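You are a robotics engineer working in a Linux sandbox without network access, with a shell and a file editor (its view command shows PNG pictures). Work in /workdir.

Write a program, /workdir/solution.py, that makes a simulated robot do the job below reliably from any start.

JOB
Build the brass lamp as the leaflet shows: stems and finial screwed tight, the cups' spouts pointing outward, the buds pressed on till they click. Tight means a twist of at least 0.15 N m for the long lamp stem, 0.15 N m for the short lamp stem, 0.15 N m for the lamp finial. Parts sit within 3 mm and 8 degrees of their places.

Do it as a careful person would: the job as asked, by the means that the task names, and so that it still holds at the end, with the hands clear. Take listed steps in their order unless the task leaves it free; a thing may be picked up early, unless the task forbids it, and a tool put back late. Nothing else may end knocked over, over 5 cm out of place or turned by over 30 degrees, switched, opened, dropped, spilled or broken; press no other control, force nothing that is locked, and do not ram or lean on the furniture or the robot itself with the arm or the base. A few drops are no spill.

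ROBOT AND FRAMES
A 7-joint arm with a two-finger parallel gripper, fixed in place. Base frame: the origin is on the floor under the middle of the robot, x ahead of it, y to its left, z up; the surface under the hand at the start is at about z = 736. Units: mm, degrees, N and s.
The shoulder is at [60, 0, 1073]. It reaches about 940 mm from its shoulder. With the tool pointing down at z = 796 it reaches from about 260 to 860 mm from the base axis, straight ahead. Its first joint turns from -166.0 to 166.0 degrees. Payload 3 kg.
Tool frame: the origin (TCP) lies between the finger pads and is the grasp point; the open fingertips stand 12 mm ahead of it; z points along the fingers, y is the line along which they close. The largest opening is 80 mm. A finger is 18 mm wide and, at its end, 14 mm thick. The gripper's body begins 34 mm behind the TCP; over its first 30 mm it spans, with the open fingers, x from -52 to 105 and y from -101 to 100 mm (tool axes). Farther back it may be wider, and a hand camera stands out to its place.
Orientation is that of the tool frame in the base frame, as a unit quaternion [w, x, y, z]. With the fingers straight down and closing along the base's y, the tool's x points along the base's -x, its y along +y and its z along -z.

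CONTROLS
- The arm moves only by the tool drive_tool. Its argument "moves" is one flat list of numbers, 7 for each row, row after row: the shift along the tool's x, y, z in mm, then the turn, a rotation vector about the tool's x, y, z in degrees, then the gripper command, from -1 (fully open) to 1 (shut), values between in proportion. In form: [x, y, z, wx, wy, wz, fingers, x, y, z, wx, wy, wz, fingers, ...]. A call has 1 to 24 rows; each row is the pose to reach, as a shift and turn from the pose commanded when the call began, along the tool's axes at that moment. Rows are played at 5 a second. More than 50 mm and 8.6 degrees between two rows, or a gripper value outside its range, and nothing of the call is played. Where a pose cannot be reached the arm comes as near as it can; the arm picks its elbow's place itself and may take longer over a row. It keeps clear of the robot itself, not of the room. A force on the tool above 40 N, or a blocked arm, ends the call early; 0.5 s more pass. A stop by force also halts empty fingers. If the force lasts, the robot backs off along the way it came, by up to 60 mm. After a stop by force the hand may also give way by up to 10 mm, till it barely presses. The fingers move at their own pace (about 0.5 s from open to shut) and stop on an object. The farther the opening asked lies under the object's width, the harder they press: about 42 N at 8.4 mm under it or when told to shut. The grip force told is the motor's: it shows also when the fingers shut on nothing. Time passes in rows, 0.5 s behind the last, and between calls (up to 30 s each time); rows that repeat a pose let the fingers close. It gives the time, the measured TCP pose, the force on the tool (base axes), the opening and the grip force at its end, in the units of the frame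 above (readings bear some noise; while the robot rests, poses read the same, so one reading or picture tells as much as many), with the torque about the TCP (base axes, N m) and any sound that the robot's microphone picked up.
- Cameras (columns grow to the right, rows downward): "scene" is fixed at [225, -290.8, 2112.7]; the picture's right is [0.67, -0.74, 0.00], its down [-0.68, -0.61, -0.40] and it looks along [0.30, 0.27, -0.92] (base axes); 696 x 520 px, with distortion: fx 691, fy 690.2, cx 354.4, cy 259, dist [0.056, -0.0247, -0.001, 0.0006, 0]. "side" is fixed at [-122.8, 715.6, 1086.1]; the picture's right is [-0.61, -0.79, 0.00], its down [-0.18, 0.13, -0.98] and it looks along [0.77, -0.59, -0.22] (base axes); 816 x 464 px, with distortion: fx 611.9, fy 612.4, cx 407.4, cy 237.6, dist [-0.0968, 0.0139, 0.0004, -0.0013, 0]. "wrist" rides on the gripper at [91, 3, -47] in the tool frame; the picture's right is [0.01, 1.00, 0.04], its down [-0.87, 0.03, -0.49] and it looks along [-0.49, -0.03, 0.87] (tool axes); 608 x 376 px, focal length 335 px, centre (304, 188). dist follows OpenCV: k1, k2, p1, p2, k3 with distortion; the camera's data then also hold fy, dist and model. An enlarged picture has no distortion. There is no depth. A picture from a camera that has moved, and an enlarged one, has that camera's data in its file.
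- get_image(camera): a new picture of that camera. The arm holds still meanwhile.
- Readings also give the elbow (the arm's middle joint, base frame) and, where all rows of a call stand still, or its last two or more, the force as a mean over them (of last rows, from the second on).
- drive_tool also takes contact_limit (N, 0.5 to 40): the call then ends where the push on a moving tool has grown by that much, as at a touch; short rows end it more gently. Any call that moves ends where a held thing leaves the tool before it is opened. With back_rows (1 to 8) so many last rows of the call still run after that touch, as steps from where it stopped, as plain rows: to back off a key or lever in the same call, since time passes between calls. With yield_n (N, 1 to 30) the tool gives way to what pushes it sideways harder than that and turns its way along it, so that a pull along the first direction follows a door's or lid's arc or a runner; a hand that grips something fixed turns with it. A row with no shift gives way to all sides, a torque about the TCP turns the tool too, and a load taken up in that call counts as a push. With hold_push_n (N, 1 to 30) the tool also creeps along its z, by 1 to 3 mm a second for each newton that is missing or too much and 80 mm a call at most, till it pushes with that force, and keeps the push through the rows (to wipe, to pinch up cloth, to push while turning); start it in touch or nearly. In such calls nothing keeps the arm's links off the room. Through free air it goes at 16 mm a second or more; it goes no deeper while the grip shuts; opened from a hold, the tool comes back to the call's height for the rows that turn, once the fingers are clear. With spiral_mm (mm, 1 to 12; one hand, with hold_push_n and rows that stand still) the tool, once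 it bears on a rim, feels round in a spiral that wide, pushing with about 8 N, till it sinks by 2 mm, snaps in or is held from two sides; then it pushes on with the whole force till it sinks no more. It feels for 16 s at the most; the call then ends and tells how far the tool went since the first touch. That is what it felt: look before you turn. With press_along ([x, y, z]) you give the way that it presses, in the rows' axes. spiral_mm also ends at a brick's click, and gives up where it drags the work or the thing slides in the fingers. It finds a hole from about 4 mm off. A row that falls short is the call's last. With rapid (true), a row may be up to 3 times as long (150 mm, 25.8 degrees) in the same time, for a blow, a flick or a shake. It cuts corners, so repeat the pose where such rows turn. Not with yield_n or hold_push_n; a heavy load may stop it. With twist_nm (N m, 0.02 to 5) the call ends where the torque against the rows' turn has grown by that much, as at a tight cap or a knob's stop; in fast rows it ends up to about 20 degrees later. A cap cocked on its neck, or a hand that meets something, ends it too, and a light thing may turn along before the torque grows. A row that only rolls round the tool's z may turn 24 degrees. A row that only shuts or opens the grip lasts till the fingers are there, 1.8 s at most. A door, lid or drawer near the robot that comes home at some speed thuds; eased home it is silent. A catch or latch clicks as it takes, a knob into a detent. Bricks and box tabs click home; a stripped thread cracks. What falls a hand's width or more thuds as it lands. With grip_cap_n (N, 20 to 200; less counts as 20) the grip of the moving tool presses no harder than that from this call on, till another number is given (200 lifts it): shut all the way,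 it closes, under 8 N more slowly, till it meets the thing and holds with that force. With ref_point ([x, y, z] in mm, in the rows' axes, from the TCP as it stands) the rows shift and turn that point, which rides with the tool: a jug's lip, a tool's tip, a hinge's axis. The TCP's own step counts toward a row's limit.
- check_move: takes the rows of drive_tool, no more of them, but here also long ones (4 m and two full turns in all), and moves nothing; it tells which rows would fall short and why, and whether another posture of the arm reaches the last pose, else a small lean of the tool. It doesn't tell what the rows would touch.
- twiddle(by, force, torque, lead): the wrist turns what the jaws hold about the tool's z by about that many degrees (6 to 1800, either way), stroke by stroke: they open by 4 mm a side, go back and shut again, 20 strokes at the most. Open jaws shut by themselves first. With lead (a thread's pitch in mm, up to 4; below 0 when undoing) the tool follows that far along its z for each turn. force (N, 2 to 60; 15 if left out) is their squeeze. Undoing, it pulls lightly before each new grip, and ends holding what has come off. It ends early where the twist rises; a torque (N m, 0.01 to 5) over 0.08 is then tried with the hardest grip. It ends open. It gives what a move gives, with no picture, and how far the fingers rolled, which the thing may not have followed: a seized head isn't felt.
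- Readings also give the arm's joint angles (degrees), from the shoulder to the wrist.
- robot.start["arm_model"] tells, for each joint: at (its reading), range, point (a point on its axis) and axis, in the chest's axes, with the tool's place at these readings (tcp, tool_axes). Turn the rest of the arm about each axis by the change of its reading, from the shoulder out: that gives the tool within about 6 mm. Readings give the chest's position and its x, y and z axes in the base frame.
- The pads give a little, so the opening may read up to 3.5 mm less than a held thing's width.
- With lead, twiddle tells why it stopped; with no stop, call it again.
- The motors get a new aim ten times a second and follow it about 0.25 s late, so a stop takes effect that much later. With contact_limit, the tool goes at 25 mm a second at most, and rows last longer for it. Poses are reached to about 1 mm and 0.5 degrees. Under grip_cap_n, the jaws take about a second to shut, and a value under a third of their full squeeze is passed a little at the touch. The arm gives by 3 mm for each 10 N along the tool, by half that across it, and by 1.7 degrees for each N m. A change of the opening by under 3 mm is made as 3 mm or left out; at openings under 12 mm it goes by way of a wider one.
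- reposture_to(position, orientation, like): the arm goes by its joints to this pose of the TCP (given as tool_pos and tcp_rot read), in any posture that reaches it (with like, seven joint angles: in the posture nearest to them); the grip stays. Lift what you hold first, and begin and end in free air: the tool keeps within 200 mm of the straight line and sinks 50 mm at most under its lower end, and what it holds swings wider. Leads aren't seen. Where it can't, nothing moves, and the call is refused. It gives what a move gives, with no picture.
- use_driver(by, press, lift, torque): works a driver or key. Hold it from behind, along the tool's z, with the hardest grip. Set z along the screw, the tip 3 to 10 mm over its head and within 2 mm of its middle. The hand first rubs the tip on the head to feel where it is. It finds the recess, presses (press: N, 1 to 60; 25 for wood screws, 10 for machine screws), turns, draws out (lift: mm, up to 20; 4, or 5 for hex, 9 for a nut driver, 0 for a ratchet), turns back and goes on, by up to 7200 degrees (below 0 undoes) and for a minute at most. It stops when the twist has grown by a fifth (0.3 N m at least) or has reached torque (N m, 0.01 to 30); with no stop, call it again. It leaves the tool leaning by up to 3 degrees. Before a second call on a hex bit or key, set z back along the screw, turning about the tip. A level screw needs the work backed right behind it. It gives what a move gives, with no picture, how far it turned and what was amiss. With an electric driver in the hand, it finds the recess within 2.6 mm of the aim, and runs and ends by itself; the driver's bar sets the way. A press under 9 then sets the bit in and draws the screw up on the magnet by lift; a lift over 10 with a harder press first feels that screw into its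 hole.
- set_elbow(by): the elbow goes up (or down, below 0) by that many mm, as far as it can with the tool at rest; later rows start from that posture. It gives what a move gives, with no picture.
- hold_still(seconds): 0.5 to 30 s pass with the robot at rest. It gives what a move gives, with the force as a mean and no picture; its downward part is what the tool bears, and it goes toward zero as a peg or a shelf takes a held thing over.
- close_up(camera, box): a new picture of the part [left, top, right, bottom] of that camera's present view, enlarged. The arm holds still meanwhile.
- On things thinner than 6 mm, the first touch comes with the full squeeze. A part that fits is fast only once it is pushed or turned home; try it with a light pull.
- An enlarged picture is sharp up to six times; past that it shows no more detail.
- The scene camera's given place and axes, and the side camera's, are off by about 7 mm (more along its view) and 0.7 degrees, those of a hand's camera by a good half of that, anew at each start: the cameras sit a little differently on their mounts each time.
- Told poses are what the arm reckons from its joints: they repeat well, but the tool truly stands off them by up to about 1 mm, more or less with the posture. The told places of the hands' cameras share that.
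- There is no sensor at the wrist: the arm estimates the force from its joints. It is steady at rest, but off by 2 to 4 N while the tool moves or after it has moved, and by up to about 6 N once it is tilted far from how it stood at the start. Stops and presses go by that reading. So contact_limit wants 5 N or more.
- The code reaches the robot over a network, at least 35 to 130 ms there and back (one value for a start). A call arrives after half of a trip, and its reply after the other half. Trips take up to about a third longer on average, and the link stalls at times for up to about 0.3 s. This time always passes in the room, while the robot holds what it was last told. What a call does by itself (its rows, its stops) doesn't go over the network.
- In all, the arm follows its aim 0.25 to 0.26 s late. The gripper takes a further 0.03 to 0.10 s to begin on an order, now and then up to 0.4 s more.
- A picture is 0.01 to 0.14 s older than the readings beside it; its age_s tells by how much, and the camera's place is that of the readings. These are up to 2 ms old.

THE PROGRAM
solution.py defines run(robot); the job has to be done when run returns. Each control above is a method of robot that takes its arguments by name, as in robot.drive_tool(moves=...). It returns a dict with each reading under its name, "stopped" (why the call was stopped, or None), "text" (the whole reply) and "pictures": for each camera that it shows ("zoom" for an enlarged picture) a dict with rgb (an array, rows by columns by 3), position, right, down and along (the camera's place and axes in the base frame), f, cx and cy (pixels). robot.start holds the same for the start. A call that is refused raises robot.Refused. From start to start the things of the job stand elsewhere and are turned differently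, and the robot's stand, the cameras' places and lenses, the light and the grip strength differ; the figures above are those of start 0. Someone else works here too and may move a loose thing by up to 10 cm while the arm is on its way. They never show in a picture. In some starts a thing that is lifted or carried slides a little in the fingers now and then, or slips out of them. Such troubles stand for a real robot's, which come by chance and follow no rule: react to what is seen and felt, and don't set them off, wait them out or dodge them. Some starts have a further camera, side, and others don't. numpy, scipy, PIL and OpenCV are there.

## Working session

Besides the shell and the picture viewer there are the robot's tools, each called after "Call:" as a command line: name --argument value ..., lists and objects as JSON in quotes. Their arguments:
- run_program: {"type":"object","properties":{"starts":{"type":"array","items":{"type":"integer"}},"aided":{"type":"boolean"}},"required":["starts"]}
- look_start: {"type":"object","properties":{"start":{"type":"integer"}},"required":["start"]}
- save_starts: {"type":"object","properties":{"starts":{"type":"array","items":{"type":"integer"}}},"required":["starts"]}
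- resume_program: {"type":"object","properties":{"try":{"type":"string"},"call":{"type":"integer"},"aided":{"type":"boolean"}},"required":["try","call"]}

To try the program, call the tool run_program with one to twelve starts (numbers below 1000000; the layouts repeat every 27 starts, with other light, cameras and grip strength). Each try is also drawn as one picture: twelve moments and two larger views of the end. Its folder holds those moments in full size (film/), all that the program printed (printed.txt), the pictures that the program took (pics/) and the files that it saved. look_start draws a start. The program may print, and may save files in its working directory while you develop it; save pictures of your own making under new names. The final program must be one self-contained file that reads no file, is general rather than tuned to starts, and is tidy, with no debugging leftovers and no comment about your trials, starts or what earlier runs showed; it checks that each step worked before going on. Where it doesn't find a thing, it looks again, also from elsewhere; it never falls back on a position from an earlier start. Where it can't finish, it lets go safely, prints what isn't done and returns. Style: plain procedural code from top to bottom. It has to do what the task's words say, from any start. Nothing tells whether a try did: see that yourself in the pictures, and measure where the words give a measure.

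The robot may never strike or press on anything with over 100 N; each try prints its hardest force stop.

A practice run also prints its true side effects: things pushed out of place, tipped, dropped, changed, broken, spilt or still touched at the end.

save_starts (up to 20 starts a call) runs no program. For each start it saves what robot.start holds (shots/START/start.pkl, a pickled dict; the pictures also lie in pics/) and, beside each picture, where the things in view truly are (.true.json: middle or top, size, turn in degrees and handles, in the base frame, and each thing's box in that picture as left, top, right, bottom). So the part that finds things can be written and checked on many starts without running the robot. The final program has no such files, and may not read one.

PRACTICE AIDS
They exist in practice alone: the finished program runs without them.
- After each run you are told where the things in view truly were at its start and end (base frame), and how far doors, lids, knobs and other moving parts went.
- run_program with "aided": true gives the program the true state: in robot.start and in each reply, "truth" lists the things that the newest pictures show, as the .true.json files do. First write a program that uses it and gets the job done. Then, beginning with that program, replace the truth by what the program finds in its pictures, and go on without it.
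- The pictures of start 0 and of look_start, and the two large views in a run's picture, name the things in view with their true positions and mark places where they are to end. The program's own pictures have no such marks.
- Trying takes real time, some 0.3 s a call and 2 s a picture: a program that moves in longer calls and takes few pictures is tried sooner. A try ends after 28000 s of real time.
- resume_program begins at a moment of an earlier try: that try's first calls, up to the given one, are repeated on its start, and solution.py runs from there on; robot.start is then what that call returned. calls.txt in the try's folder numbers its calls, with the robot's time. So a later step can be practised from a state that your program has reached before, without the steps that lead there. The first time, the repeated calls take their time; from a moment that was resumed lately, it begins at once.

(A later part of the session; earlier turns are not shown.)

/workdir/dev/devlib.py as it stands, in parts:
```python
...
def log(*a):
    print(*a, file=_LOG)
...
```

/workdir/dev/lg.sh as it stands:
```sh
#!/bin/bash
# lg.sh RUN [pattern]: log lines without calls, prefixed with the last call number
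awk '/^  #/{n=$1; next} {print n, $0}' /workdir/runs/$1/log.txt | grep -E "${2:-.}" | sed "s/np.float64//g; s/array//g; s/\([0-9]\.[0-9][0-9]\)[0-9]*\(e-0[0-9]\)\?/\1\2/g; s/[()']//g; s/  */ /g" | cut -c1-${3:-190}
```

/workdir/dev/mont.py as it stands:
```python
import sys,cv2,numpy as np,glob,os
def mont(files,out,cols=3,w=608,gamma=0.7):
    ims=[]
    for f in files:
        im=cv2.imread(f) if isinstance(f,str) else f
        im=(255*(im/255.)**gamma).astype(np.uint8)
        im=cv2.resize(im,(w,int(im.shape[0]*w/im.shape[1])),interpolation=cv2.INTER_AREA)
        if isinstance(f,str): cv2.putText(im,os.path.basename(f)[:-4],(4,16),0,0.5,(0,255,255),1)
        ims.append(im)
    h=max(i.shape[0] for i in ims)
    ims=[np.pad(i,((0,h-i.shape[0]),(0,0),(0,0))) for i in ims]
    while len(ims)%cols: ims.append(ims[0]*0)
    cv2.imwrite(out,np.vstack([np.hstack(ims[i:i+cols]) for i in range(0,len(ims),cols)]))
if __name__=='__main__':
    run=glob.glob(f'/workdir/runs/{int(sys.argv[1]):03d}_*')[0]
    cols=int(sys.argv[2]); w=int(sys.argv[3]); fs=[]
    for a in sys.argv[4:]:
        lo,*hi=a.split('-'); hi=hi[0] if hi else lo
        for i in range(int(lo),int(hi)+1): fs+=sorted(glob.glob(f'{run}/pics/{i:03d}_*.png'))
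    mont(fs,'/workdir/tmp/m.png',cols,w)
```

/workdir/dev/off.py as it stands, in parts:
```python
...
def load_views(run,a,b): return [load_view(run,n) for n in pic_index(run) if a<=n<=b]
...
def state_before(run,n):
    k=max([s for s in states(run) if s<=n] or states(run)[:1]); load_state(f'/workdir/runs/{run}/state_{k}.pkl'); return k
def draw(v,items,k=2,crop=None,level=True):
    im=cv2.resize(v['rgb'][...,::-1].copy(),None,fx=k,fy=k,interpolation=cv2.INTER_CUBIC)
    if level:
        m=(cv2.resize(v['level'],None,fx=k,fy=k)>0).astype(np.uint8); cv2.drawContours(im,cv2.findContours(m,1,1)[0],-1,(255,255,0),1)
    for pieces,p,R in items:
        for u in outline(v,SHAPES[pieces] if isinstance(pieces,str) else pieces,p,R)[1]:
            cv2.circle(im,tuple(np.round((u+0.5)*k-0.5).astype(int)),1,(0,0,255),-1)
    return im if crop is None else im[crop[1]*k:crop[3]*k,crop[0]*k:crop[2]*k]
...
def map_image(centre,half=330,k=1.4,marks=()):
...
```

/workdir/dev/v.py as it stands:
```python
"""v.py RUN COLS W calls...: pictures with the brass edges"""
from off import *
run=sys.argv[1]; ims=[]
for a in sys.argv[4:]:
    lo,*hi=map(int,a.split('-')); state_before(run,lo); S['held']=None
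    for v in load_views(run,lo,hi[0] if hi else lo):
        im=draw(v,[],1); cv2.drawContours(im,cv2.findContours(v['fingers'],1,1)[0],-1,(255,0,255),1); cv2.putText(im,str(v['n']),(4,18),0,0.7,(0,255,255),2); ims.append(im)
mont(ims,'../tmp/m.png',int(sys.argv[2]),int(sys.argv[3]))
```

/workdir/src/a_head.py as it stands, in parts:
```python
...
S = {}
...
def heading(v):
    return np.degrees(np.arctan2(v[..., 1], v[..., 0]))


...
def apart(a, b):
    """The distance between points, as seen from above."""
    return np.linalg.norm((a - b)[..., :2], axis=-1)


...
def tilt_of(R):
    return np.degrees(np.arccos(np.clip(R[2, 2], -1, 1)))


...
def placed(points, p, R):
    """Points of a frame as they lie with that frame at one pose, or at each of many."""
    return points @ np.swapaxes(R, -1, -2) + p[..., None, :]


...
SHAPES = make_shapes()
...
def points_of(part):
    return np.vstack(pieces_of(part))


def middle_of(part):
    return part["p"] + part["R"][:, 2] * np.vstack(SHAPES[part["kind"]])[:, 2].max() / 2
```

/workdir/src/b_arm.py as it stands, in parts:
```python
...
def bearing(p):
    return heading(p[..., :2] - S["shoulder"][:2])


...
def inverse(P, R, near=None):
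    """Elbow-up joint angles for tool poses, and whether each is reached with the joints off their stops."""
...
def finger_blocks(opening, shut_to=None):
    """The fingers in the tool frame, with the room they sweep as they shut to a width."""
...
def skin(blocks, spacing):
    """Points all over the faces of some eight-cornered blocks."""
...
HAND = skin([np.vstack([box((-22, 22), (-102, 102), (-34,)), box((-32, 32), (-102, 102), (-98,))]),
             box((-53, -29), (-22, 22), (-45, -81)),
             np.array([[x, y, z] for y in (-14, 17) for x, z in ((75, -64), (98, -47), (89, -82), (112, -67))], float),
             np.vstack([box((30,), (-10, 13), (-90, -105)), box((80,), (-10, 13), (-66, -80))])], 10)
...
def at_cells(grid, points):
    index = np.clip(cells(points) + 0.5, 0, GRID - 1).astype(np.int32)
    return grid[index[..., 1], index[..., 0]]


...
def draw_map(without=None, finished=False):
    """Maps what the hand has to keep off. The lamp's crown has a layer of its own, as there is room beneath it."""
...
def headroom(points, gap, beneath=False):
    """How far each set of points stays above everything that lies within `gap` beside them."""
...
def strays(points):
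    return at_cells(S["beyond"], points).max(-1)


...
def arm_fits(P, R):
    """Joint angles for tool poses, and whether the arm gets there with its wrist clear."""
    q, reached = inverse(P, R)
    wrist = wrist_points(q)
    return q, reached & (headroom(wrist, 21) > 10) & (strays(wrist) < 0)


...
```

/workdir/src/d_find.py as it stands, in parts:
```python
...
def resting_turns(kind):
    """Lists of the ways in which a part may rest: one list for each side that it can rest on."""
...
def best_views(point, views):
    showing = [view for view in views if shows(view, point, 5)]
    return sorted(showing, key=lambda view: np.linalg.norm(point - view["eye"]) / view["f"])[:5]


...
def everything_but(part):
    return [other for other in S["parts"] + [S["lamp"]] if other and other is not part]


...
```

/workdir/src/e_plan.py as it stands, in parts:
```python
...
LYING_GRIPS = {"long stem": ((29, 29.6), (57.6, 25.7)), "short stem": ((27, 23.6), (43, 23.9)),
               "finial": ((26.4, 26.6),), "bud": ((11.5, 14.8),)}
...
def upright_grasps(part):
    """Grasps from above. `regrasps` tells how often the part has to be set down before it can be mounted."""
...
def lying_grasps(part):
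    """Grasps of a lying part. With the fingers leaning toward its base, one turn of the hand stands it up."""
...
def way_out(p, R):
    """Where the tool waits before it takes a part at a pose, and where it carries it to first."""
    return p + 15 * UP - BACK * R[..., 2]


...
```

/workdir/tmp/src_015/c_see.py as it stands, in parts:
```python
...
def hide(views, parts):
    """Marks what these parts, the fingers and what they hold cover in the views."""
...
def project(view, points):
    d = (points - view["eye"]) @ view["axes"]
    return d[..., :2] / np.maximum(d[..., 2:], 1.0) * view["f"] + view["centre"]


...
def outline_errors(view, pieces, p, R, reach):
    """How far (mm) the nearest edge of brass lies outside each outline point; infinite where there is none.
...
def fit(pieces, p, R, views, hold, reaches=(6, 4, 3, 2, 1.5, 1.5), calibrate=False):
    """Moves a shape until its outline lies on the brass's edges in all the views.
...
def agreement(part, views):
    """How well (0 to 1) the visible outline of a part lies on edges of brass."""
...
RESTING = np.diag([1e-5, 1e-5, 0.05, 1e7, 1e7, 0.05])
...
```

```bash
cd /workdir; python3 - <<'E'
import re,glob
for f in sorted(glob.glob('/workdir/runs/017_*/log.txt')):
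    o=[];last=-9;gf=0
    for l in open(f):
        m=re.search(r' gf=([\d.]+)',l)
        if m: gf=max(gf,float(m[1]))
        if ' twiddle ' in l:
            n=int(l.split()[0][1:])
            if n>last+1: o.append('|')
            last=n
            st=re.search(r'stopped=(.*?) t=',l)
            o.append(re.search(r'rolled=(-?\d+)',l)[1]+'/'+re.search(r'strokes=(\d+)',l)[1]+('' if not st else 'T' if 'torque asked' in st[1] else '{'+st[1][:60]+'}'))
    print(f[18:26],round(gf),' '.join(o))
E
python3 dev/seq.py 017_start1{09,10,11,12,13,15,16,17,18,19} | sed 's/ scr[0-9]*//g; s/| [0-9]* cup ON //g; s/| [0-9]* bud ON //g' | cut -c1-1500
```

```text
start108 33 | 1040/7 414/5T 195/4T 1/2T | 1030/7 415/5T 1/2T
start109 24 | 1030/7 415/5T 80/4T 1/2T | 1000/7 440/5T 2/2T | 1000/7 890/6 286/4T 0/2T
start110 25 | 1040/7 414/6T 2/2T | 1010/7 440/5T 0/2T
start111 30 | 1030/7 600/9T 308/5T 344/5T 367/8T 2/2T | 1010/7 456/5T 22/2T 22/2T 22/2T 28/2T 31/2T
start112 45 | 1030/7 414/5T 47/2T 395/5T 1/2T | 1020/7 420/5T 1/2T | 1010/7 890/6 261/4T 1/2T
start113 25 | 1030/7 429/6T 1/2T | 1000/7 466/6T 1/2T | 990/7 1090/7 87/3T 1/2T
start114 37 | 1040/7 414/6T 283/4T 2/2T | 1000/7 440/5T 22/2T 22/2T 23/2T 1/2T
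start115 32 | 1030/7 415/5T 184/5T 413/9 366/8T 198/7T 611/9 | 1000/7 466/5T 2/2T | 1000/7 900/6 261/4T 2/2T
start116 24 | 1030/7 414/5T 0/2T | 1030/7 415/5T 0/2T | 1000/7 1080/7 135/3T 0/2T
start117 29 | 1040/7 389/6T 22/2T 183/5T 2/2T | 1000/7 441/5T 23/2T 0/2T
start118 26 | 1030/7 415/5T 2/2T | 1030/7 416/5T 1/2T | 1030/7 1080/7 184/5T 22/2T 1/2T
start119 36 | 1030/7 414/5T 246/4T 1/2T | 1030/7 415/5T 49/2T 2/2T | 1030/7 900/6 235/4T 2/2T
017_start109 | 80 dish ON | 108 bud/90 r1 L43 | 147 finial/89 r2 L19 | 177 short down <<207 long stem gone >> | 255 long/90 r1 L48 down(5) | 283 long ON5.7 | 314 branch ON | 341 short ON5.6 | 370 cup ON16.2 sp-2.5 | 463 cup r1 t6.9 | 597 bud/90 r1 L32 | 643 bud/90 r2 | 669 bud/90 r1 L43 | 722 bowl L20 ON25.1 sp-0.4 t-3.3 | 764 finial/89 r1 L27 | 789 finial ON7.2 t-4.7
017_start110 | 76 dish ON | 103 bud/90 r2 | 129 short/92 r1 L30 | 154 long/90 r1 L43 down(2) | 180 long ON5.4 | 210 branch L20 ON | 237 short ON6.0 | 359 cup ON16.5 sp-0.7 | 387 bud/90 r1 L32 | 433 bud/90 r2 | 457 bud/90 r1 L32 | 481 bud/90 r1 L32 down <<521 views of bud disagree >> | 573 bud/90 r2 L28 | 621 bud/122 r2 L20 down(2) | 654 bud/90 r1 L43 | 699 bud/90 r2 | 730 bud/90 r1 L48 <<795 views of bud disagree >> <<859 views of bud disagree >> <<929 views of bud disagree >> <<995 views of bud disagree >> <<1057 views of bud disagree >> <<1117 views of bud disagree >> <<1181 views of bud disagree >> <<1247 views of bud disagree >> <<1313 views of bud disagree >> <<1380 views of bud disagree >> <<1440 views of bud disagree >> <<1508 views of bud disagree >>
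017_start111 | 64 dish L20 ON | 91 cup | 115 bud !thud#119 <<119 bud left fingers >> | 157 long/90 r1 L28 | 181 long ON4.9 | 213 branch ON | 242 short/92 r1 L30 | 266 short ON4.1 | 304 cup <<307 fingers missed cup >> | 347 cup ON17.4 sp0.4 | 437 cup r1 | 496 bud <<500 bud left fingers >> <<587 bud gone >> <<627 bud gone >> <<667 bud gone >> | 706 bud/90 r2 | 732 bud/90 r1 L43 | 784 bud/69 r2 down <<823 views of bud disagree >> <<861 bud gone >> | 899 bud/90 r2 | 925 bud/90 r1 L43 <<971 bud gone >> <<1011 bud gone >> | 1050 bowl L20 down <<1070 no grasp bud >> <<1109 bud gone >> <<1149 bud gone >> <<1193 bud gone >> <<1226 no grasp bud >> <<1258 no grasp bud >> <<1296 bud gone >> <<1331 no grasp bud >> <<1372 bud gone >>
017_start112 | 66 dish ON | 93 finial/90 r2 <<96 fingers missed finial >> | 142 bud/90 r1 L43 | 171 bud | 195 finial/93 r2 L16 | 222 long/89 r1 L32 <<226 long stem left fingers >> | 272 long/89 r1 L35 | 297 long ON5.6 | 330 branch L20 ON | 358 short ON4.9 | 452 cup ON15.7 sp-0.7 | 506 bud ON5.8 sp1.3 | 529 bud ON6.7 sp0.8 | 551 bud/90 r1 L43 | 603 bud/90 r1 L32 | 629 bud/90 r1 L32 | 677 bud/90 r2 | 701 bud/90 r1 L43 | 725 bud ON5.3 sp1.1 | 757 bowl L20 ON | 784 finial/93 r2 L3 | 808 finial/92 r1 L50 | 836 finial ON7.9 t-5.5
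017_start113 | 70 dish ON | 97 bud/90 r2 | 125 bud/90 r2 | 149 finial/90 r2 L10 | 173 long/89 r2 L14 | 197 long/90 r1 L48 | 221 long ON4.7 | 250 branch ON | 277 short/92 r2 L17 | 301 short/93 r1 L46 | 325 short ON4.6 <<474 bud gone >> | 521 bud/90 r1 L48 | 567 bud/90 r1 L43 | 612 bud/90 r1 L43 | 640 bud ON2.2 | 667 bud/90 r2 L15 <<670 fingers missed bud >> | 723 bud/51 r2 L32 down(4) | 751 bud down(3) | 779 bud/34 r1 L16 down(4) | 805 bud/32 r1 L14 down(2) | 831 bud | 891 bud/122 r2 L2 | 922 bud/90 r1 L43 | 969 bud/90 r2 | 995 bud/90 r1 L43 | 1048 bowl ON | 1075 finial/89 r1 L47 | 1099 finial ON7.2 t-6.4
017_start115 | 76 dish <<80 dish left fingers >> | 126 dish ON | 153 bud/90 r2 | 179 bud/90 r2 | 233 finial/89 r1 L48 | 263 bud down <<301 views of long stem disagree >> | 361 long/90 r1 L33 | 385 long ON5.2 | 418 branch <<422 branch left fingers >> | 470 branch ON | 497 short ON4.7 <<625 views of cup disagree >> <<685 views of cup disagree >> | 737 cup/14 r1 L16 down(3) | 835 bud/90 r1 L43 | 890 bud/90 r1 L32 | 936 bud/90 r2 L20 | 960 bud/90 r1 L32 | 984 bud ON2.2 | 1014 bowl L30 !thud#1021 <<1021 bowl left fingers >> | 1067 bowl ON | 1094 finial ON7.6 t-4.9
017_start116 | 70 dish ON | 97 bud/90 r2 down(-3) | 125 bud/90 r1 L48 | 153 long/90 r1 L44 | 179 long ON6.4 | 210 branch ON | 237 short/92 r1 L31 | 263 short ON4.5 | 452 bud/90 r1 L43 | 476 bud ON2.0 | 498 bud/90 r2 | 523 bud/90 r1 L43 | 548 bud ON2.2 | 571 bud/122 r2 L20 down(-5) | 601 bud/122 r2 down(-5) | 627 bud/90 r1 L48 | 651 bud ON2.1 | 682 bowl ON25.6 sp0.1 | 710 finial/89 r1 L29 | 734 finial ON8.6 sp8.5 sp8.9 t-5.3
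017_start117 | 76 dish <<80 dish left fingers >> | 128 dish ON | 155 bud/90 r2 | 179 bud/90 r2 | 203 cup | 227 long/90 r1 L44 | 253 long ON5.4 | 287 branch ON | 314 short/92 r1 L35 | 338 short ON5.1 <<451 no grasp cup >> <<493 no grasp cup >> <<535 no grasp cup >> <<577 no grasp cup >> <<621 no grasp cup >> <<665 no grasp cup >> <<711 no grasp cup >> <<755 no grasp cup >> <<799 no grasp cup >> <<843 no grasp cup >> <<887 no grasp cup >> <<931 no grasp cup >>
017_start118 | 72 dish ON | 99 long/89 r1 L49 down(6) | 127 bud/90 r1 L32 | 154 long ON5.6 | 183 branch <<187 branch left fingers >> | 233 branch ON | 260 short ON5.1 t4.0 | 442 bud/90 r1 L32 | 488 bud/90 r2 | 512 bud/90 r1 L43 | 562 bud/90 r2 | 586 bud/90 r1 L43 | 632 bud/90 r2 | 657 bud/90 r1 L48 | 712 bowl/20 r1 L17 | 740 bowl ON | 767 finial/87 r2 L33 | 791 finial/89 r1 L29 | 815 finial ON8.4 t-6.4
017_start119 | 66 dish ON | 93 short/80 r1 L33 | 117 finial/90 r2 | 143 cup | 167 long/91 r1 L49 | 193 long ON4.7 | 225 branch L20 ON | 253 short ON5.1 | 283 cup ON16.9 sp0.1 | 348 cup ON17.1 sp0.2 | 372 cup r1 t-5.1 t-2.2 t5.6 t-2.0 t-2.0 | 457 bud/90 r1 L43 | 502 bud/90 r1 L32 | 526 bud ON2.1 | 550 bud/90 r2 | 574 bud/90 r1 L43 | 621 bud/90 r2 down(-3) | 647 bud/90 r1 L43 | 695 bud/90 r2 L32 | 719 bud/90 r1 L43 | 775 bowl ON t-2.1 t3.2 | 816 finial/89 r1 L48 | 841 finial ON7.7 t-4.2
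```

```bash
cd /workdir; dev/lg.sh 017_start110 "PICK|SET|forget|recog" 200 | grep -E "^#(48[89]|49|50|51|52[01]|73[5-9]|7[4-9])"; echo; dev/lg.sh 017_start115 "PICK|SET|forget|recog" 200 | grep -E "^#(28[0-9]|29[0-9]|30[01]|60[0-9]|61[0-9]|62[0-5])"
```

```text
#76 PICK dish [ 807.78 -165.19 754.24] tilt 0 score 0.96 {p: [ 807.78, -165.19, 773.24], width: 22, regrasps: 0, cost: -39.98, jaws: 34} 1.01e-05
#488 SET DOWN bud {p: [ 527.02, -290.84, 763.88], width: 15.5, spot: [ 526.91, -290.84, 745.78], regrasps: 1, cost: 450.77, jaws: 27.5} lean 32.00 tilt 90.05
#507 PICK bud [ 539.68 -295.24 753.16] tilt 90 score 0.94 {p: [ 529.11, -292.19, 764.1 ], width: 14.8, regrasps: 1, cost: 147.63, jaws: 26.8} 32.00
#515 PICK bud [ 539.63 -294.65 752.63] tilt 90 score 0.94 {p: [ 528.63, -291.28, 759.13], width: 14.8, regrasps: 2, cost: 220.30, jaws: 26.8} 0.0
#521 PICK bud [ 539.26 -294.57 753.19] tilt 90 score 0.98 {p: [ 528.69, -291.53, 764.14], width: 14.8, regrasps: 1, cost: 147.60, jaws: 26.8} 32.00
#739 SET DOWN bud {p: [ 628.72, -228.14, 771.67], width: 15.8, spot: [ 627.83, -223.11, 753.78], regrasps: 0, cost: 60.63, jaws: 27.8} lean 29.67 tilt 12.50
#756 PICK bud [ 627.62 -222.29 753.86] tilt 0 score 0.83 {p: [ 627.62, -222.29, 771.36], width: 14.8, regrasps: 0, cost: -39.98, jaws: 26.8} 3.07e-06
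#781 PICK bud [ 517.04 -262.53 753.44] tilt 90 score 0.96 {p: [ 514.5 , -251.31, 759.94], width: 14.8, regrasps: 2, cost: 221.04, jaws: 26.8} 2.41e-06
#787 PICK bud [ 517.03 -263.44 753.25] tilt 90 score 0.98 {p: [ 514.33, -250.6 , 762.66], width: 14.8, regrasps: 1, cost: 150.98, jaws: 26.8} 43.00
#795 PICK bud [ 517.39 -262.58 753.28] tilt 90 score 0.96 {p: [ 514.87, -251.36, 759.78], width: 14.8, regrasps: 2, cost: 221.04, jaws: 26.8} 2.09e-06

#287 PICK long stem [574.96 204.06 761.93] tilt 91 score 0.90 {p: [547.18, 210.33, 772.11], width: 29.6, regrasps: 1, cost: 192.93, jaws: 41.6} 33.91
#295 PICK long stem [574.28 204.61 760.34] tilt 90 score 0.90 {p: [545.43, 207.49, 763.34], width: 29.6, regrasps: 2, cost: 233.39, jaws: 36.6} 0.00
#301 PICK long stem [574.83 204.07 760.72] tilt 89 score 0.93 {p: [546.86, 205.39, 769.7 ], width: 29.6, regrasps: 1, cost: 148.44, jaws: 41.6} 29.02
#613 PICK cup [ 547. -128.16 744.34] tilt 14 score 0.93 {p: [ 542.81, -129.42, 761.8 ], width: 39.9, regrasps: 1, cost: 127.33, jaws: 51.9} 14.07
#619 PICK cup [ 548.69 -127.53 744.37] tilt 22 score 0.89 {p: [ 540.12, -128.14, 762.87], width: 39.9, regrasps: 1, cost: 151.05, jaws: 51.9} 16.11
#625 PICK cup [ 544.44 -128.66 746.06] tilt 0 score 0.84 {p: [ 544.44, -128.66, 761.06], width: 39.9, regrasps: 0, cost: 9.24, jaws: 51.9} 3.07e-06
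```

```bash
cd /workdir/dev; cat >> off.py <<'E'
def why(part):
    draw_map(part)
    G=lying_grasps(part) if tilt_of(part["R"])>50 and part["kind"] in LYING_GRIPS else upright_grasps(part)
    P=np.array([g['p'] for g in G]);R=np.array([g['R'] for g in G])
    f=np.array([headroom(placed(skin(finger_blocks(g['width']+7,g['width']),4),g['p'],g['R']),1.5,True) for g in G])>0.8
    b=headroom(placed(HAND,P,R),7.5,True)>4.5; s=strays(placed(HAND,P,R))<0; ik=inverse(P,R)[1]; a=arm_fits(P,R)[1]; a2=arm_fits(way_out(P,R),R)[1]
    print(part['kind'],part['p'],round(tilt_of(part['R'])),'n',len(G),'fing',f.sum(),'body',b.sum(),'bounds',s.sum(),'ik',ik.sum(),'arm',a.sum(),'out',a2.sum(),'all',(f&b&s&a&a2).sum(),'fb',(f&b).sum(),'fb ik',(f&b&ik).sum())
def brief(g): return g and {k:(round(float(v),1) if np.ndim(v)==0 else v) for k,v in dict(g,R=180-tilt_of(g['R'])).items()}
E
cat > t14.py <<'E'
from off import *
ims=[]
state_before('017_start117',495); part=[p for p in S['parts'] if p['kind']=='cup'][0]; why(part); print(heading(part['R'][:,0]),bearing(part['p']),part['score'],S['table']); draw_map(); ims.append(map_image(part['p'],200,1.4))
S['held']=None
for v in best_views(part['p'],load_views('017_start117',455,493))[:2]:
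    u=project(v,part['p']).astype(int); ims.append(draw(v,[('cup',part['p'],part['R'])],3,(max(u[0]-60,0),max(u[1]-60,0),u[0]+60,u[1]+60)))
state_before('017_start114',527); S['held']=None; part=[p for p in S['parts'] if p['kind']=='cup'][0]; print(part['p'],part['score'],tilt_of(part['R']))
for v in load_views('017_start114',520,533)[1:]:
    u=project(v,part['p']).astype(int); ims.append(draw(v,[('cup',part['p'],part['R'])],2,(max(u[0]-100,0),max(u[1]-100,0),u[0]+100,u[1]+100) if v['f']<400 else None))
mont(ims,'../tmp/m.png',3,400)
E
python3 t14.py; ./lg.sh 017_start114 "PICK|HOLD|recog|SLIP|forget" 200 | grep -E "^#(47[0-9]|5[0-4][0-9])"
```

```text
cup [690.89 -14.02 736.88] 29 n 252 fing 0 body 40 bounds 44 ik 135 arm 15 out 13 all 0 fb 0 fb ik 0
-5.348193842494687 -1.2815314825472344 0.9144155701114819 731.8759221918322
[713.06 -22.3  732.79] 0.9092043503488091 3.078324659199975e-06
#473 PICK cup [764.2 -58.98 732.58] tilt 0 score 0.90 {p: [764.2 , -58.98, 754.08], width: 39.9, regrasps: 0, cost: 27.74, jaws: 51.9} 1.20e-06
#520 recognise [712. -17. 746.] [cup, 0, 0.91, cup, 0, 0.91] 3
#526 PICK cup [712.73 -22.61 732.8 ] tilt 0 score 0.87 {p: [712.73, -22.61, 754.3 ], width: 39.9, regrasps: 0, cost: 10.74, jaws: 51.9} 1.70e-06
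#536 HOLD cup [0.15 0.2 3.14] [-0. -0.01 -0. ] 0.06 -> 0.69 taken
#536 HOLD cup [0.25 0.24 3.33] [-0.08 -1.97 2.86] 0.06 -> 0.83 taken
#536 HOLD cup [1.86 0.21 2.13] [-0.1 -0.3 0.51] 0.06 -> 0.77 
#543 SLIP ON cup -4.3 [ 0.6 -0.08 4.31]
```

View /workdir/tmp/m.png

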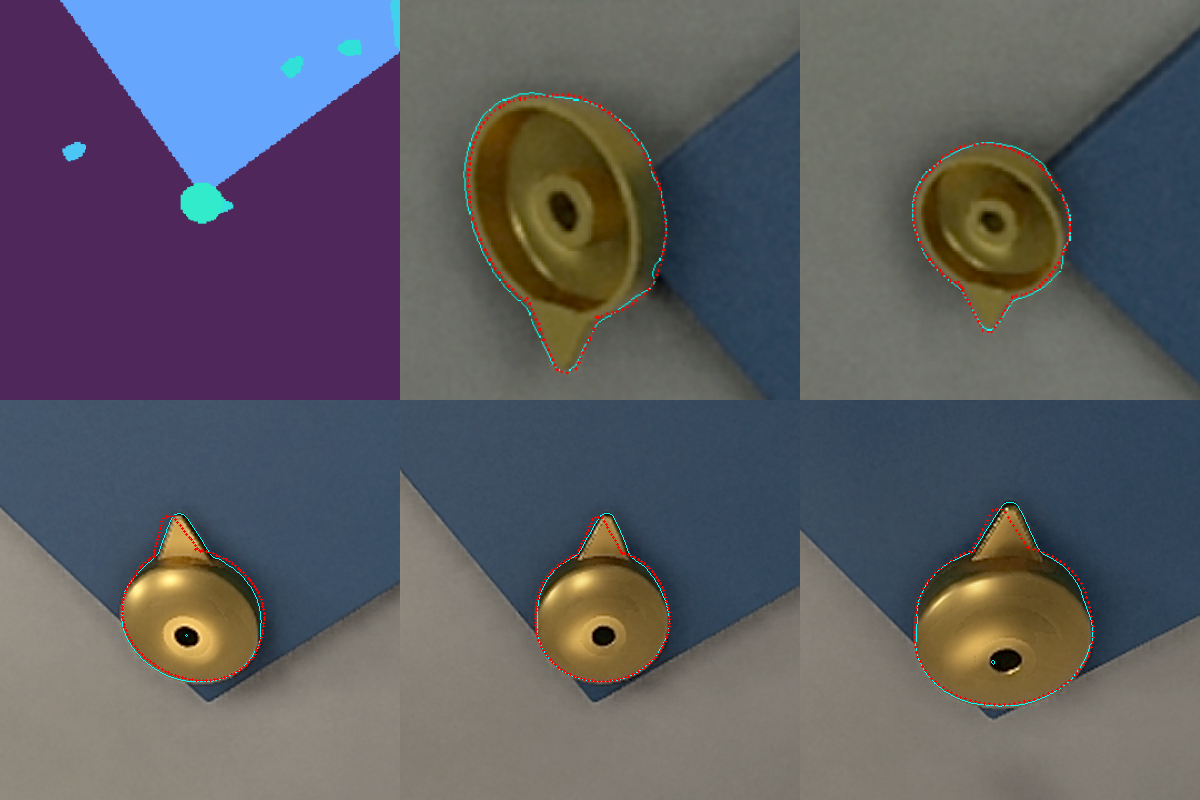

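```bash
cd /workdir/dev; ./lg.sh 017_start111 "PICK|HOLD|recog|SLIP|forget|SET|touch|MISH" 170 | grep -E "^#(49[0-9]|5[0-9][0-9]|6[0-2][0-9]|7[7-9][0-9]|8[0-2][0-9]|1070|110[0-9])"; ./lg.sh 017_start113 "PICK|HOLD.*taken|recog|SLIP|forget|touch|MISH" 130 | grep -E "^#(6[6-9][0-9]|7[0-9][0-9]|8[0-3][0-9])"; python3 v.py 017_start111 3 450 583-587 821-823
```

```text
#496 PICK bud [651.4 436.01 739.32] tilt 0 score 0.86 {p: [651.4 , 436.01, 756.82], width: 14.8, regrasps: 0, cost: -39.97, jaws: 26.8} 3.19e-06
#500 MISHAP the bud left the fingers [pick_up, play]
#538 recognise [650. 443. 745.] [bud, 0, 0.9, bud, 90, 0.59, bud, 90, 0.57] 5
#544 PICK bud [649.03 439.8 739.41] tilt 0 score 0.87 {p: [649.03, 439.8 , 756.91], width: 14.8, regrasps: 0, cost: -39.98, jaws: 26.8} 4.18e-06
#550 HOLD bud [0.03 0.11 0.93] [0. 0. 0.] 0.62 -> 0.99 taken
#550 HOLD bud [-0.45 0.11 1.22] [ 0.16 2.6 -4.14] 0.62 -> 1.00 
#550 HOLD bud [ 2.24 -0.25 -0.97] [-1.25 4.36 9.05] 0.62 -> 0.99 
#557 SLIP ON bud -0.3 [-0.31 0.35 0.35]
#565 PICK bud [690.4 404.92 739.43] tilt 0 score 0.86 {p: [690.4 , 404.92, 756.93], width: 14.8, regrasps: 0, cost: -39.98, jaws: 26.8} 4.67e-06
#571 HOLD bud [-0. 0.14 0.23] [ 0. 0. -0.] 0.88 -> 0.89 taken
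#571 HOLD bud [-0.21 0.12 0.35] [ 0.25 1.16 -2.23] 0.88 -> 0.92 
#571 HOLD bud [-0.21 0.12 0.35] [ 0.25 1.16 -2.23] 0.88 -> 0.92 
#578 SLIP ON bud 1.5 [ 0.12 -0.52 -1.46]
#587 PICK bud [869.33 363.7 734.16] tilt 55 score 0.73 None None
#587 MISHAP the bud isnt lying as it was [pick_up]
#627 PICK bud [868.94 363.5 735.09] tilt 52 score 0.74 None None
#627 MISHAP the bud isnt lying as it was [pick_up]
#770 SLIP ON bud -0.6 [-0.48 0.7 0.58]
#778 PICK bud [805.77 289.14 738.72] tilt 90 score 0.80 {p: [795.35, 286.05, 745.22], width: 23.0, regrasps: 2, cost: 278.71, jaws: 35.0} 0.0
#784 PICK bud [807.66 288.64 735.49] tilt 69 score 0.72 {p: [797.95, 287.43, 745.59], width: 23.0, regrasps: 2, cost: 239.17, jaws: 35.0} 0.0
#790 HOLD bud [ 0.03 -2.91 -0.56] [-0. -0. 0.] 0.37 -> 0.58 taken
#790 HOLD bud [ 1.31 -2.5 -1.15] [ 0.36 -1.88 8.12] 0.37 -> 0.74 taken
#790 HOLD bud [-0.2 -2.72 0.04] [ 0.01 -8.96 0.8 ] 0.37 -> 0.71 
#792 HOLD bud [ 0.03 -0.15 -0.02] [-0. -0. -0.] 0.68 -> 0.66 taken
#792 HOLD bud [-0.08 -0.09 0.04] [-0.05 -2.4 -1.94] 0.68 -> 0.72 
#792 HOLD bud [-0.08 -0.09 0.04] [-0.05 -2.4 -1.94] 0.68 -> 0.72 
#793 SET DOWN bud {p: [520.88, 239.53, 747.17], width: 23.5, spot: [523.18, 236.65, 731.9 ], regrasps: 1, cost: 662.87, jaws: 35.5} lean 8.53e-07 tilt 70.17
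#795 touch [ 0.32 0.27 -1.97]
#810 PICK bud [522.85 245.51 736.33] tilt 64 score 0.76 {p: [523.54, 240.39, 750.97], width: 14.8, regrasps: 1, cost: 147.19, jaws: 26.8} 6.30
#816 PICK bud [522.47 245.57 736.41] tilt 70 score 0.80 {p: [524.96, 235.53, 750.05], width: 14.8, regrasps: 1, cost: 147.53, jaws: 26.8} 27.75
#823 PICK bud [521.88 245.69 733.84] tilt 44 score 0.72 {p: [529.11, 230.49, 749.36], width: 14.8, regrasps: 1, cost: 132.93, jaws: 26.8} 24.13
#823 MISHAP the views of the bud disagree [pick_up]
#1070 MISHAP the hand cant get at the bud [choose_part]
#1109 PICK bud [869.3 363.64 734.53] tilt 54 score 0.73 None None
#1109 MISHAP the bud isnt lying as it was [pick_up]
#667 PICK bud [ 814.5 -254.42 745.42] tilt 90 score 0.67 {p: [ 827.08, -252.4 , 753.84], width: 14.8, regrasps: 2, cost: 186.39, j
#670 MISHAP the fingers missed the bud [pick_up]
#716 forget bud [ 814.5 -254.42 745.57] tilt 90 score 0.00
#716 recognise [ 877. -262. 751.] [bud, 90, 0.93, bud, 133, 0.9, bud, 76, 0.94] 3
#723 PICK bud [ 889.15 -268.57 740.78] tilt 51 score 0.71 {p: [ 880.82, -267.55, 757.51], width: 15.0, regrasps: 2, cost: 243.95, 
#734 touch [0.66 0.09 4.03]
#751 PICK bud [ 513.55 -139.84 738.19] tilt 0 score 0.63 {p: [ 513.55, -139.84, 755.69], width: 14.8, regrasps: 0, cost: -39.97, j
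#759 HOLD bud [ 4.22 -0.43 -0.18] [ -0.04 -24. -13.21] 0.36 -> 0.95 taken
#761 HOLD bud [-0. 0.68 0.01] [ 0. -0. 0.] 0.85 -> 0.95 taken
#764 touch [-0.09 -0.03 3.38]
#779 PICK bud [ 513.79 -134.22 739.54] tilt 34 score 0.75 {p: [ 509.77, -121.16, 757.91], width: 14.8, regrasps: 1, cost: 90.59, j
#785 HOLD bud [ 4.52 0.12 -2.24] [ -2.43 -35.04 -23.02] 0.36 -> 0.75 taken
#787 HOLD bud [-0.01 -0.12 -0.19] [-0. -0. -0.] 0.76 -> 0.77 taken
#790 touch [ 0.55 -0.51 3.97]
#805 PICK bud [ 516.4 -139.65 739.49] tilt 32 score 0.75 {p: [ 505.07, -132.55, 758.08], width: 14.8, regrasps: 1, cost: 92.66, ja
#816 touch [-0.19 -0.32 1.85]
#831 PICK bud [ 513.94 -136.74 738.35] tilt 0 score 0.71 {p: [ 513.94, -136.74, 755.85], width: 14.8, regrasps: 0, cost: -39.98, j
#839 HOLD bud [ 2.27 -0.43 -1.12] [ 0.55 -12.71 -19.41] 0.41 -> 0.53 taken
#839 HOLD bud [ 7.47 -0.5 -5.44] [-8.76 84.33 10.34] 0.41 -> 0.74 taken
```

View /workdir/tmp/m.png

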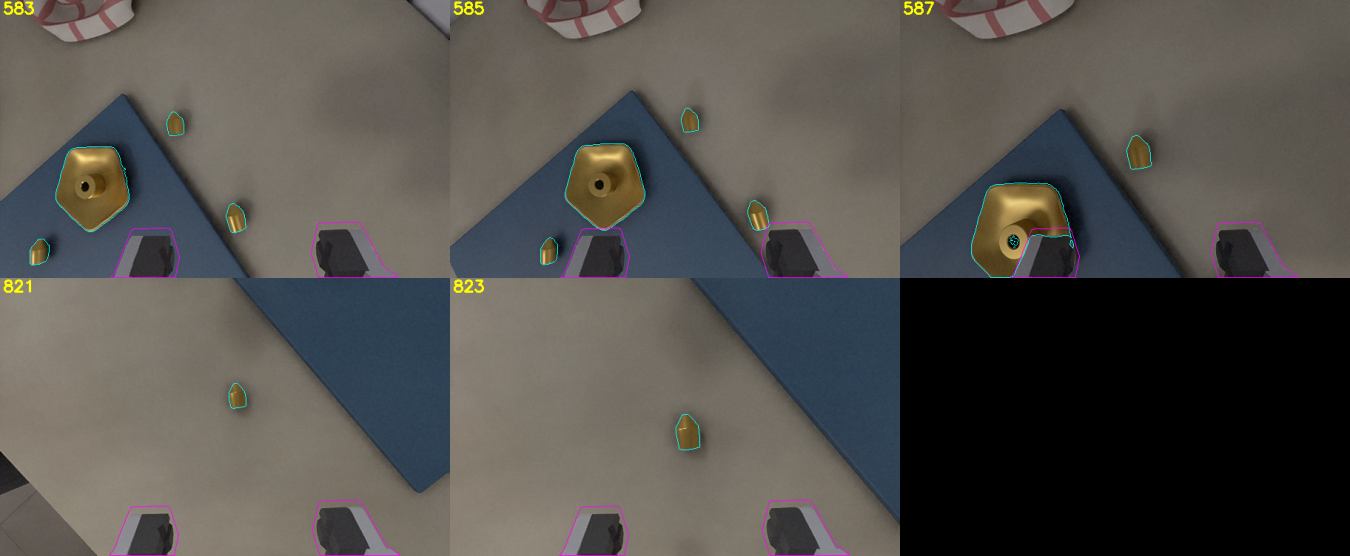

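```bash
cd /workdir/dev; cat > t15.py <<'E'
from off import *
ims=[]
for run,a,b in (('017_start111',583,587),('017_start111',819,823),('017_start113',663,667),('017_start113',747,751),('017_start113',775,779),('017_start116',567,571)):
    state_before(run,b); S['held']=None; V=load_views(run,a,b)
    part=min([p for p in S['parts'] if p['kind']=='bud'],key=lambda p:apart(p['p'],S['p']+60*S['R'][:,2])); hide(V,everything_but(part))
    res=[]
    for turns in resting_turns('bud'):
        best=None
        for R in turns[::2]:
            q=dict(part,R=R); q['p']=part['p']+middle_of(part)-middle_of(q); q['p'][2]+=S['table']+at_cells(S['floor'],middle_of(q))-points_of(q)[:,2].min()
            q['p'],q['R']=fit(SHAPES['bud'],q['p'],R,V,RESTING,(8,6,4,3,2,1.5)); q['score']=agreement(q,V)
            if not best or q['score']>best['score']: best=q
        res.append(best)
    q=max(res,key=lambda q:q['score'])
    print(run,b,[(round(tilt_of(r['R'])),round(r['score'],2),round(points_of(r)[:,2].min()-S['table'],1)) for r in res],np.array([np.median(outline_errors(v,SHAPES['bud'],q['p'],q['R'],3)[0]) for v in V]))
    for v in (V[0],V[-1]):
        u=project(v,middle_of(q)).astype(int); ims.append(draw(v,[('bud',q['p'],q['R'])],5,(u[0]-32,u[1]-32,u[0]+32,u[1]+32)))
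mont(ims,'../tmp/m.png',4,320)
E
python3 t15.py
```

```text
017_start111 587 [(0, 0.59, -0.0), (90, 0.95, -0.6), (122, 0.87, -0.4)] [-0.31 -0.15 -0.03]
017_start111 823 [(0, 0.6, -0.0), (90, 0.98, -0.4), (122, 0.91, -0.3)] [-0.08 -0.06  0.01]
017_start113 667 [(0, 0.5, -0.2), (90, 0.67, -0.2), (122, 0.5, -0.0)] [-0.02 -0.01   inf]
017_start113 751 [(0, 0.61, 0.1), (90, 0.97, -0.2), (122, 0.85, -0.1)] [-0.01  0.03  0.07]
017_start113 779 [(0, 0.59, -0.0), (90, 0.98, -0.0), (122, 0.89, -0.0)] [-0.01  0.01  0.01]
017_start116 571 [(0, 0.3, 8.1), (90, 0.96, 7.4), (122, 0.86, 7.7)] [-0.34 -0.17 -0.13]
```

View /workdir/tmp/m.png

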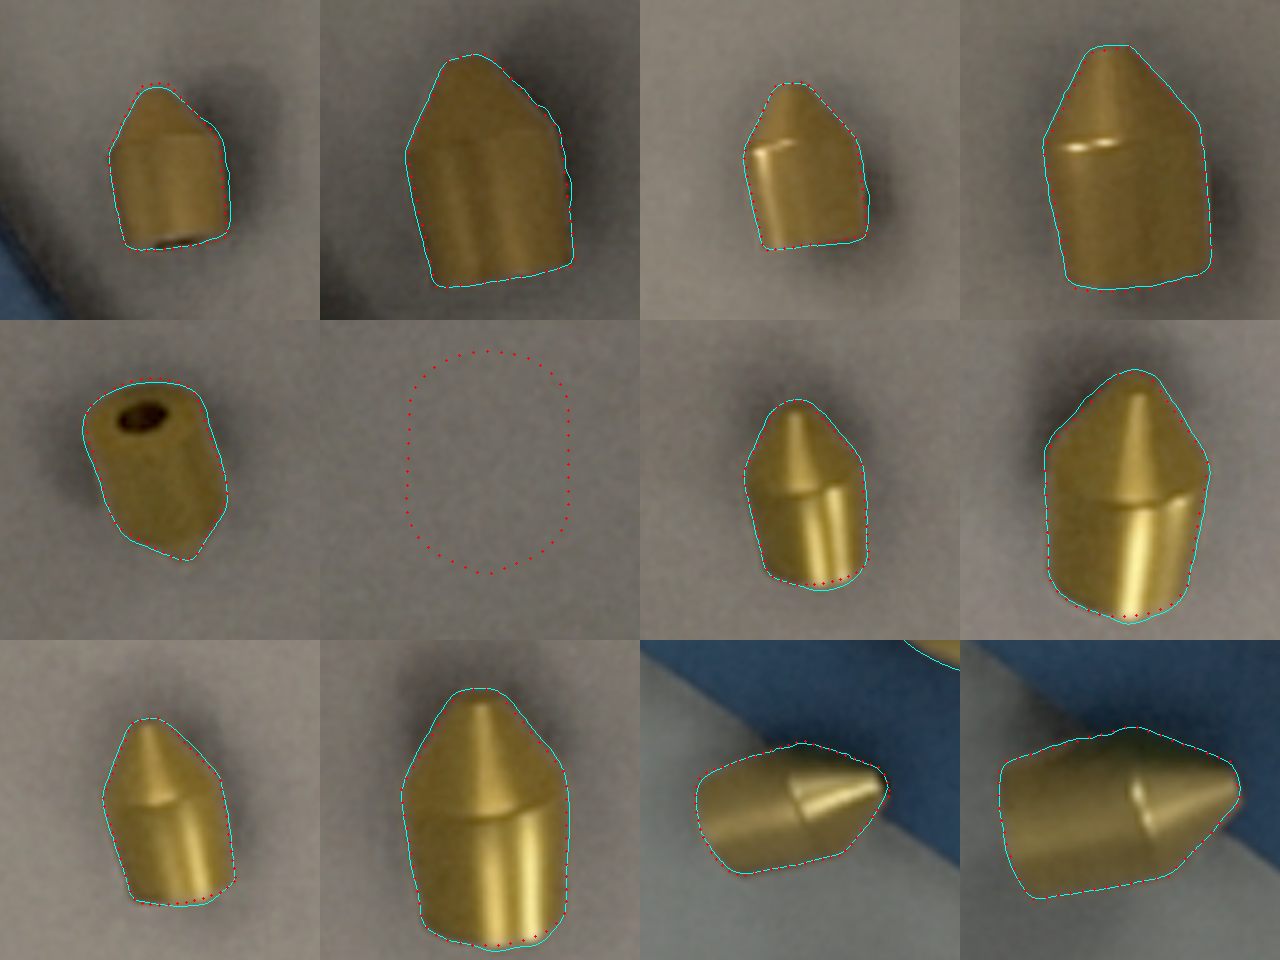

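```bash
cd /workdir; python3 - <<'E'
import re,glob
for f in sorted(glob.glob('/workdir/runs/017_*/log.txt')):
    buf=[];n=0
    for l in open(f):
        if l.startswith('  #'): n=int(l.split()[0][1:]); m=re.search(r' q=(\S+)',l); q=m[1] if m else q
        elif l.startswith('PICK'): buf=[]
        elif l.startswith('HOLD') and 'taken' in l or l.startswith('SLIP'): buf.append(re.sub(' +',' ',l.strip()).replace('taken',''))
        elif l.startswith('LAMP'): buf.append('L'+re.sub(' +',' ',l.split(']',1)[1].strip()).replace('turn ','').replace('score ',''))
        elif l.startswith('SPIRAL'): print(f[23:26],n,q,*buf,re.sub(' +',' ',l.strip())); buf=[]
E
```

```text
109 384 [-1,8,12,140,-3,31,38] HOLD cup [-0.02 -0.74 1.44] [ 0. 0. -0.] 0.38 -> 0.96  L[-0.38 -0.1 -0.01] -0.1 0.96 L[ 0.19 -0.04 -0.11] -0.1 0.94 SLIP ON cup 16.2 [ 0.31 -0.09 -16.2 ] SPIRAL cup -2.5 [2.7 2.74 2.51]
109 736 [12,16,-9,113,13,68,20] HOLD bowl [-0.33 -0.53 0.05] [ 0. 0. -0.] 0.72 -> 0.86  L[ 0.18 0.32 -0.16] 0.1 0.93 L[-0.01 -0.24 0.19] -0.0 0.92 SLIP ON bowl 25.1 [ 8.11 -0.13 -23.76] SPIRAL bowl -0.4 [-1.02 -1.85 0.03]
110 373 [14,25,-6,112,4,42,85] HOLD cup [ 0.11 -0.43 0.9 ] [-0. -0.01 -0. ] 0.42 -> 0.87  L[-0.93 0.01 0.04] 0.1 0.93 L[0.26 0.18 0.03] 0.1 0.93 SLIP ON cup 16.5 [ -0.56 -0.07 -16.53] SPIRAL cup -0.7 [-0.36 -0.41 0.67]
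111 361 [50,13,5,134,-2,31,34] HOLD cup [-0.03 0.14 -1.21] [-0. 0. 0.] 0.45 -> 0.92  L[ 0.02 -0.22 0.12] -0.1 0.94 L[ 0.15 0.15 -0.32] 0.0 0.94 SLIP ON cup 17.4 [ 0.52 0.19 -17.45] SPIRAL cup 0.4 [ 1.39 -0.55 -0.45]
112 468 [41,41,12,85,-10,52,-167] HOLD cup [ 0. -0.08 0.58] [ 0. 0. -0.] 0.80 -> 0.95  L[0.16 0.19 0.08] -0.1 0.91 L[-0.03 -0.18 -0.15] -0.1 0.91 SLIP ON cup 15.7 [ -0.14 -0.07 -15.67] SPIRAL cup -0.7 [-1.32 1.32 0.71]
112 520 [54,18,0,120,0,39,35] HOLD bud [ 0.03 -0.16 0.51] [ 0. 0. -0.] 0.78 -> 1.00  L[ 0.1 -0.24 0.12] -0.1 0.92 L[ 0.31 0.1 -0.23] -0.1 0.92 SLIP ON bud 5.8 [ 0.24 0.26 -5.78] SPIRAL bud 1.3 [ 1.84 -3.03 -1.33]
112 543 [45,20,0,117,0,41,-53] HOLD bud [ 0.02 0.26 -0.06] [0. 0. 0.] 0.97 -> 1.00  L[-1.32 1.77 0.5 ] 3.8 0.89 L[-0.27 -0.1 -0.13] -0.2 0.86 SLIP ON bud 6.7 [-0.05 -0.32 -6.68] SPIRAL bud 0.8 [ 0.56 0.37 -0.79]
112 741 [29,43,28,85,-23,56,-171] HOLD bud [ 0.02 -0.3 2.83] [-0. 0. -0.] 0.02 -> 0.86  L[-0.2 0.97 -0.07] 0.8 0.89 L[ 0.07 -0.38 -0.13] -0.0 0.89 SLIP ON bud 5.3 [-0.44 0.22 -5.35] SPIRAL bud 1.1 [-1.98 -0.31 -1.18]
116 696 [30,22,2,108,0,48,13] HOLD bowl [-0.32 0.26 -0.19] [0. 0.01 0. ] 0.59 -> 0.66  L[-0.19 -0.08 0.34] 0.2 0.85 L[ 0.12 -0.03 0.06] -0.0 0.87 SLIP ON bowl 25.6 [ 0.04 0.88 -25.6 ] SPIRAL bowl 0.1 [ 1.62 0.32 -0.12]
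116 748 [24,20,7,107,-3,51,7] HOLD finial [-0.05 0.02 -1.24] [ 0. 0. -0.] 0.69 -> 0.93  L[-0.3 0.09 0.1 ] 0.1 0.85 L[ 0.14 -0.13 -0.11] 0.0 0.86 SLIP ON finial 8.6 [ 0.4 0.97 -8.62] SPIRAL finial 8.5 [ 0.54 0.86 -8.53]
116 749 [24,19,7,108,-3,51,7] SPIRAL finial 8.9 [ 1.97 0.1 -8.97]
119 297 [52,15,-4,129,2,34,29] HOLD cup [ 0.11 -0.07 0.95] [-0. -0.01 -0. ] 0.45 -> 0.92  L[-0.33 0.22 -0.07] 0.0 0.96 L[ 0.27 -0. -0.14] -0.0 0.96 SLIP ON cup 16.9 [ 0.05 -0.14 -16.9 ] SPIRAL cup 0.1 [ 2.67 -3.19 -0.15]
119 362 [42,31,-3,103,3,45,-129] HOLD cup [0.01 0.36 0.27] [-0. 0. -0.] 0.90 -> 0.96  L[0.46 0.07 0.44] -0.1 0.90 L[-0.2 0.09 -0.17] 0.2 0.92 SLIP ON cup 17.1 [ 0.33 0.63 -17.13] SPIRAL cup 0.2 [ 0.87 -3.29 -0.23]
```

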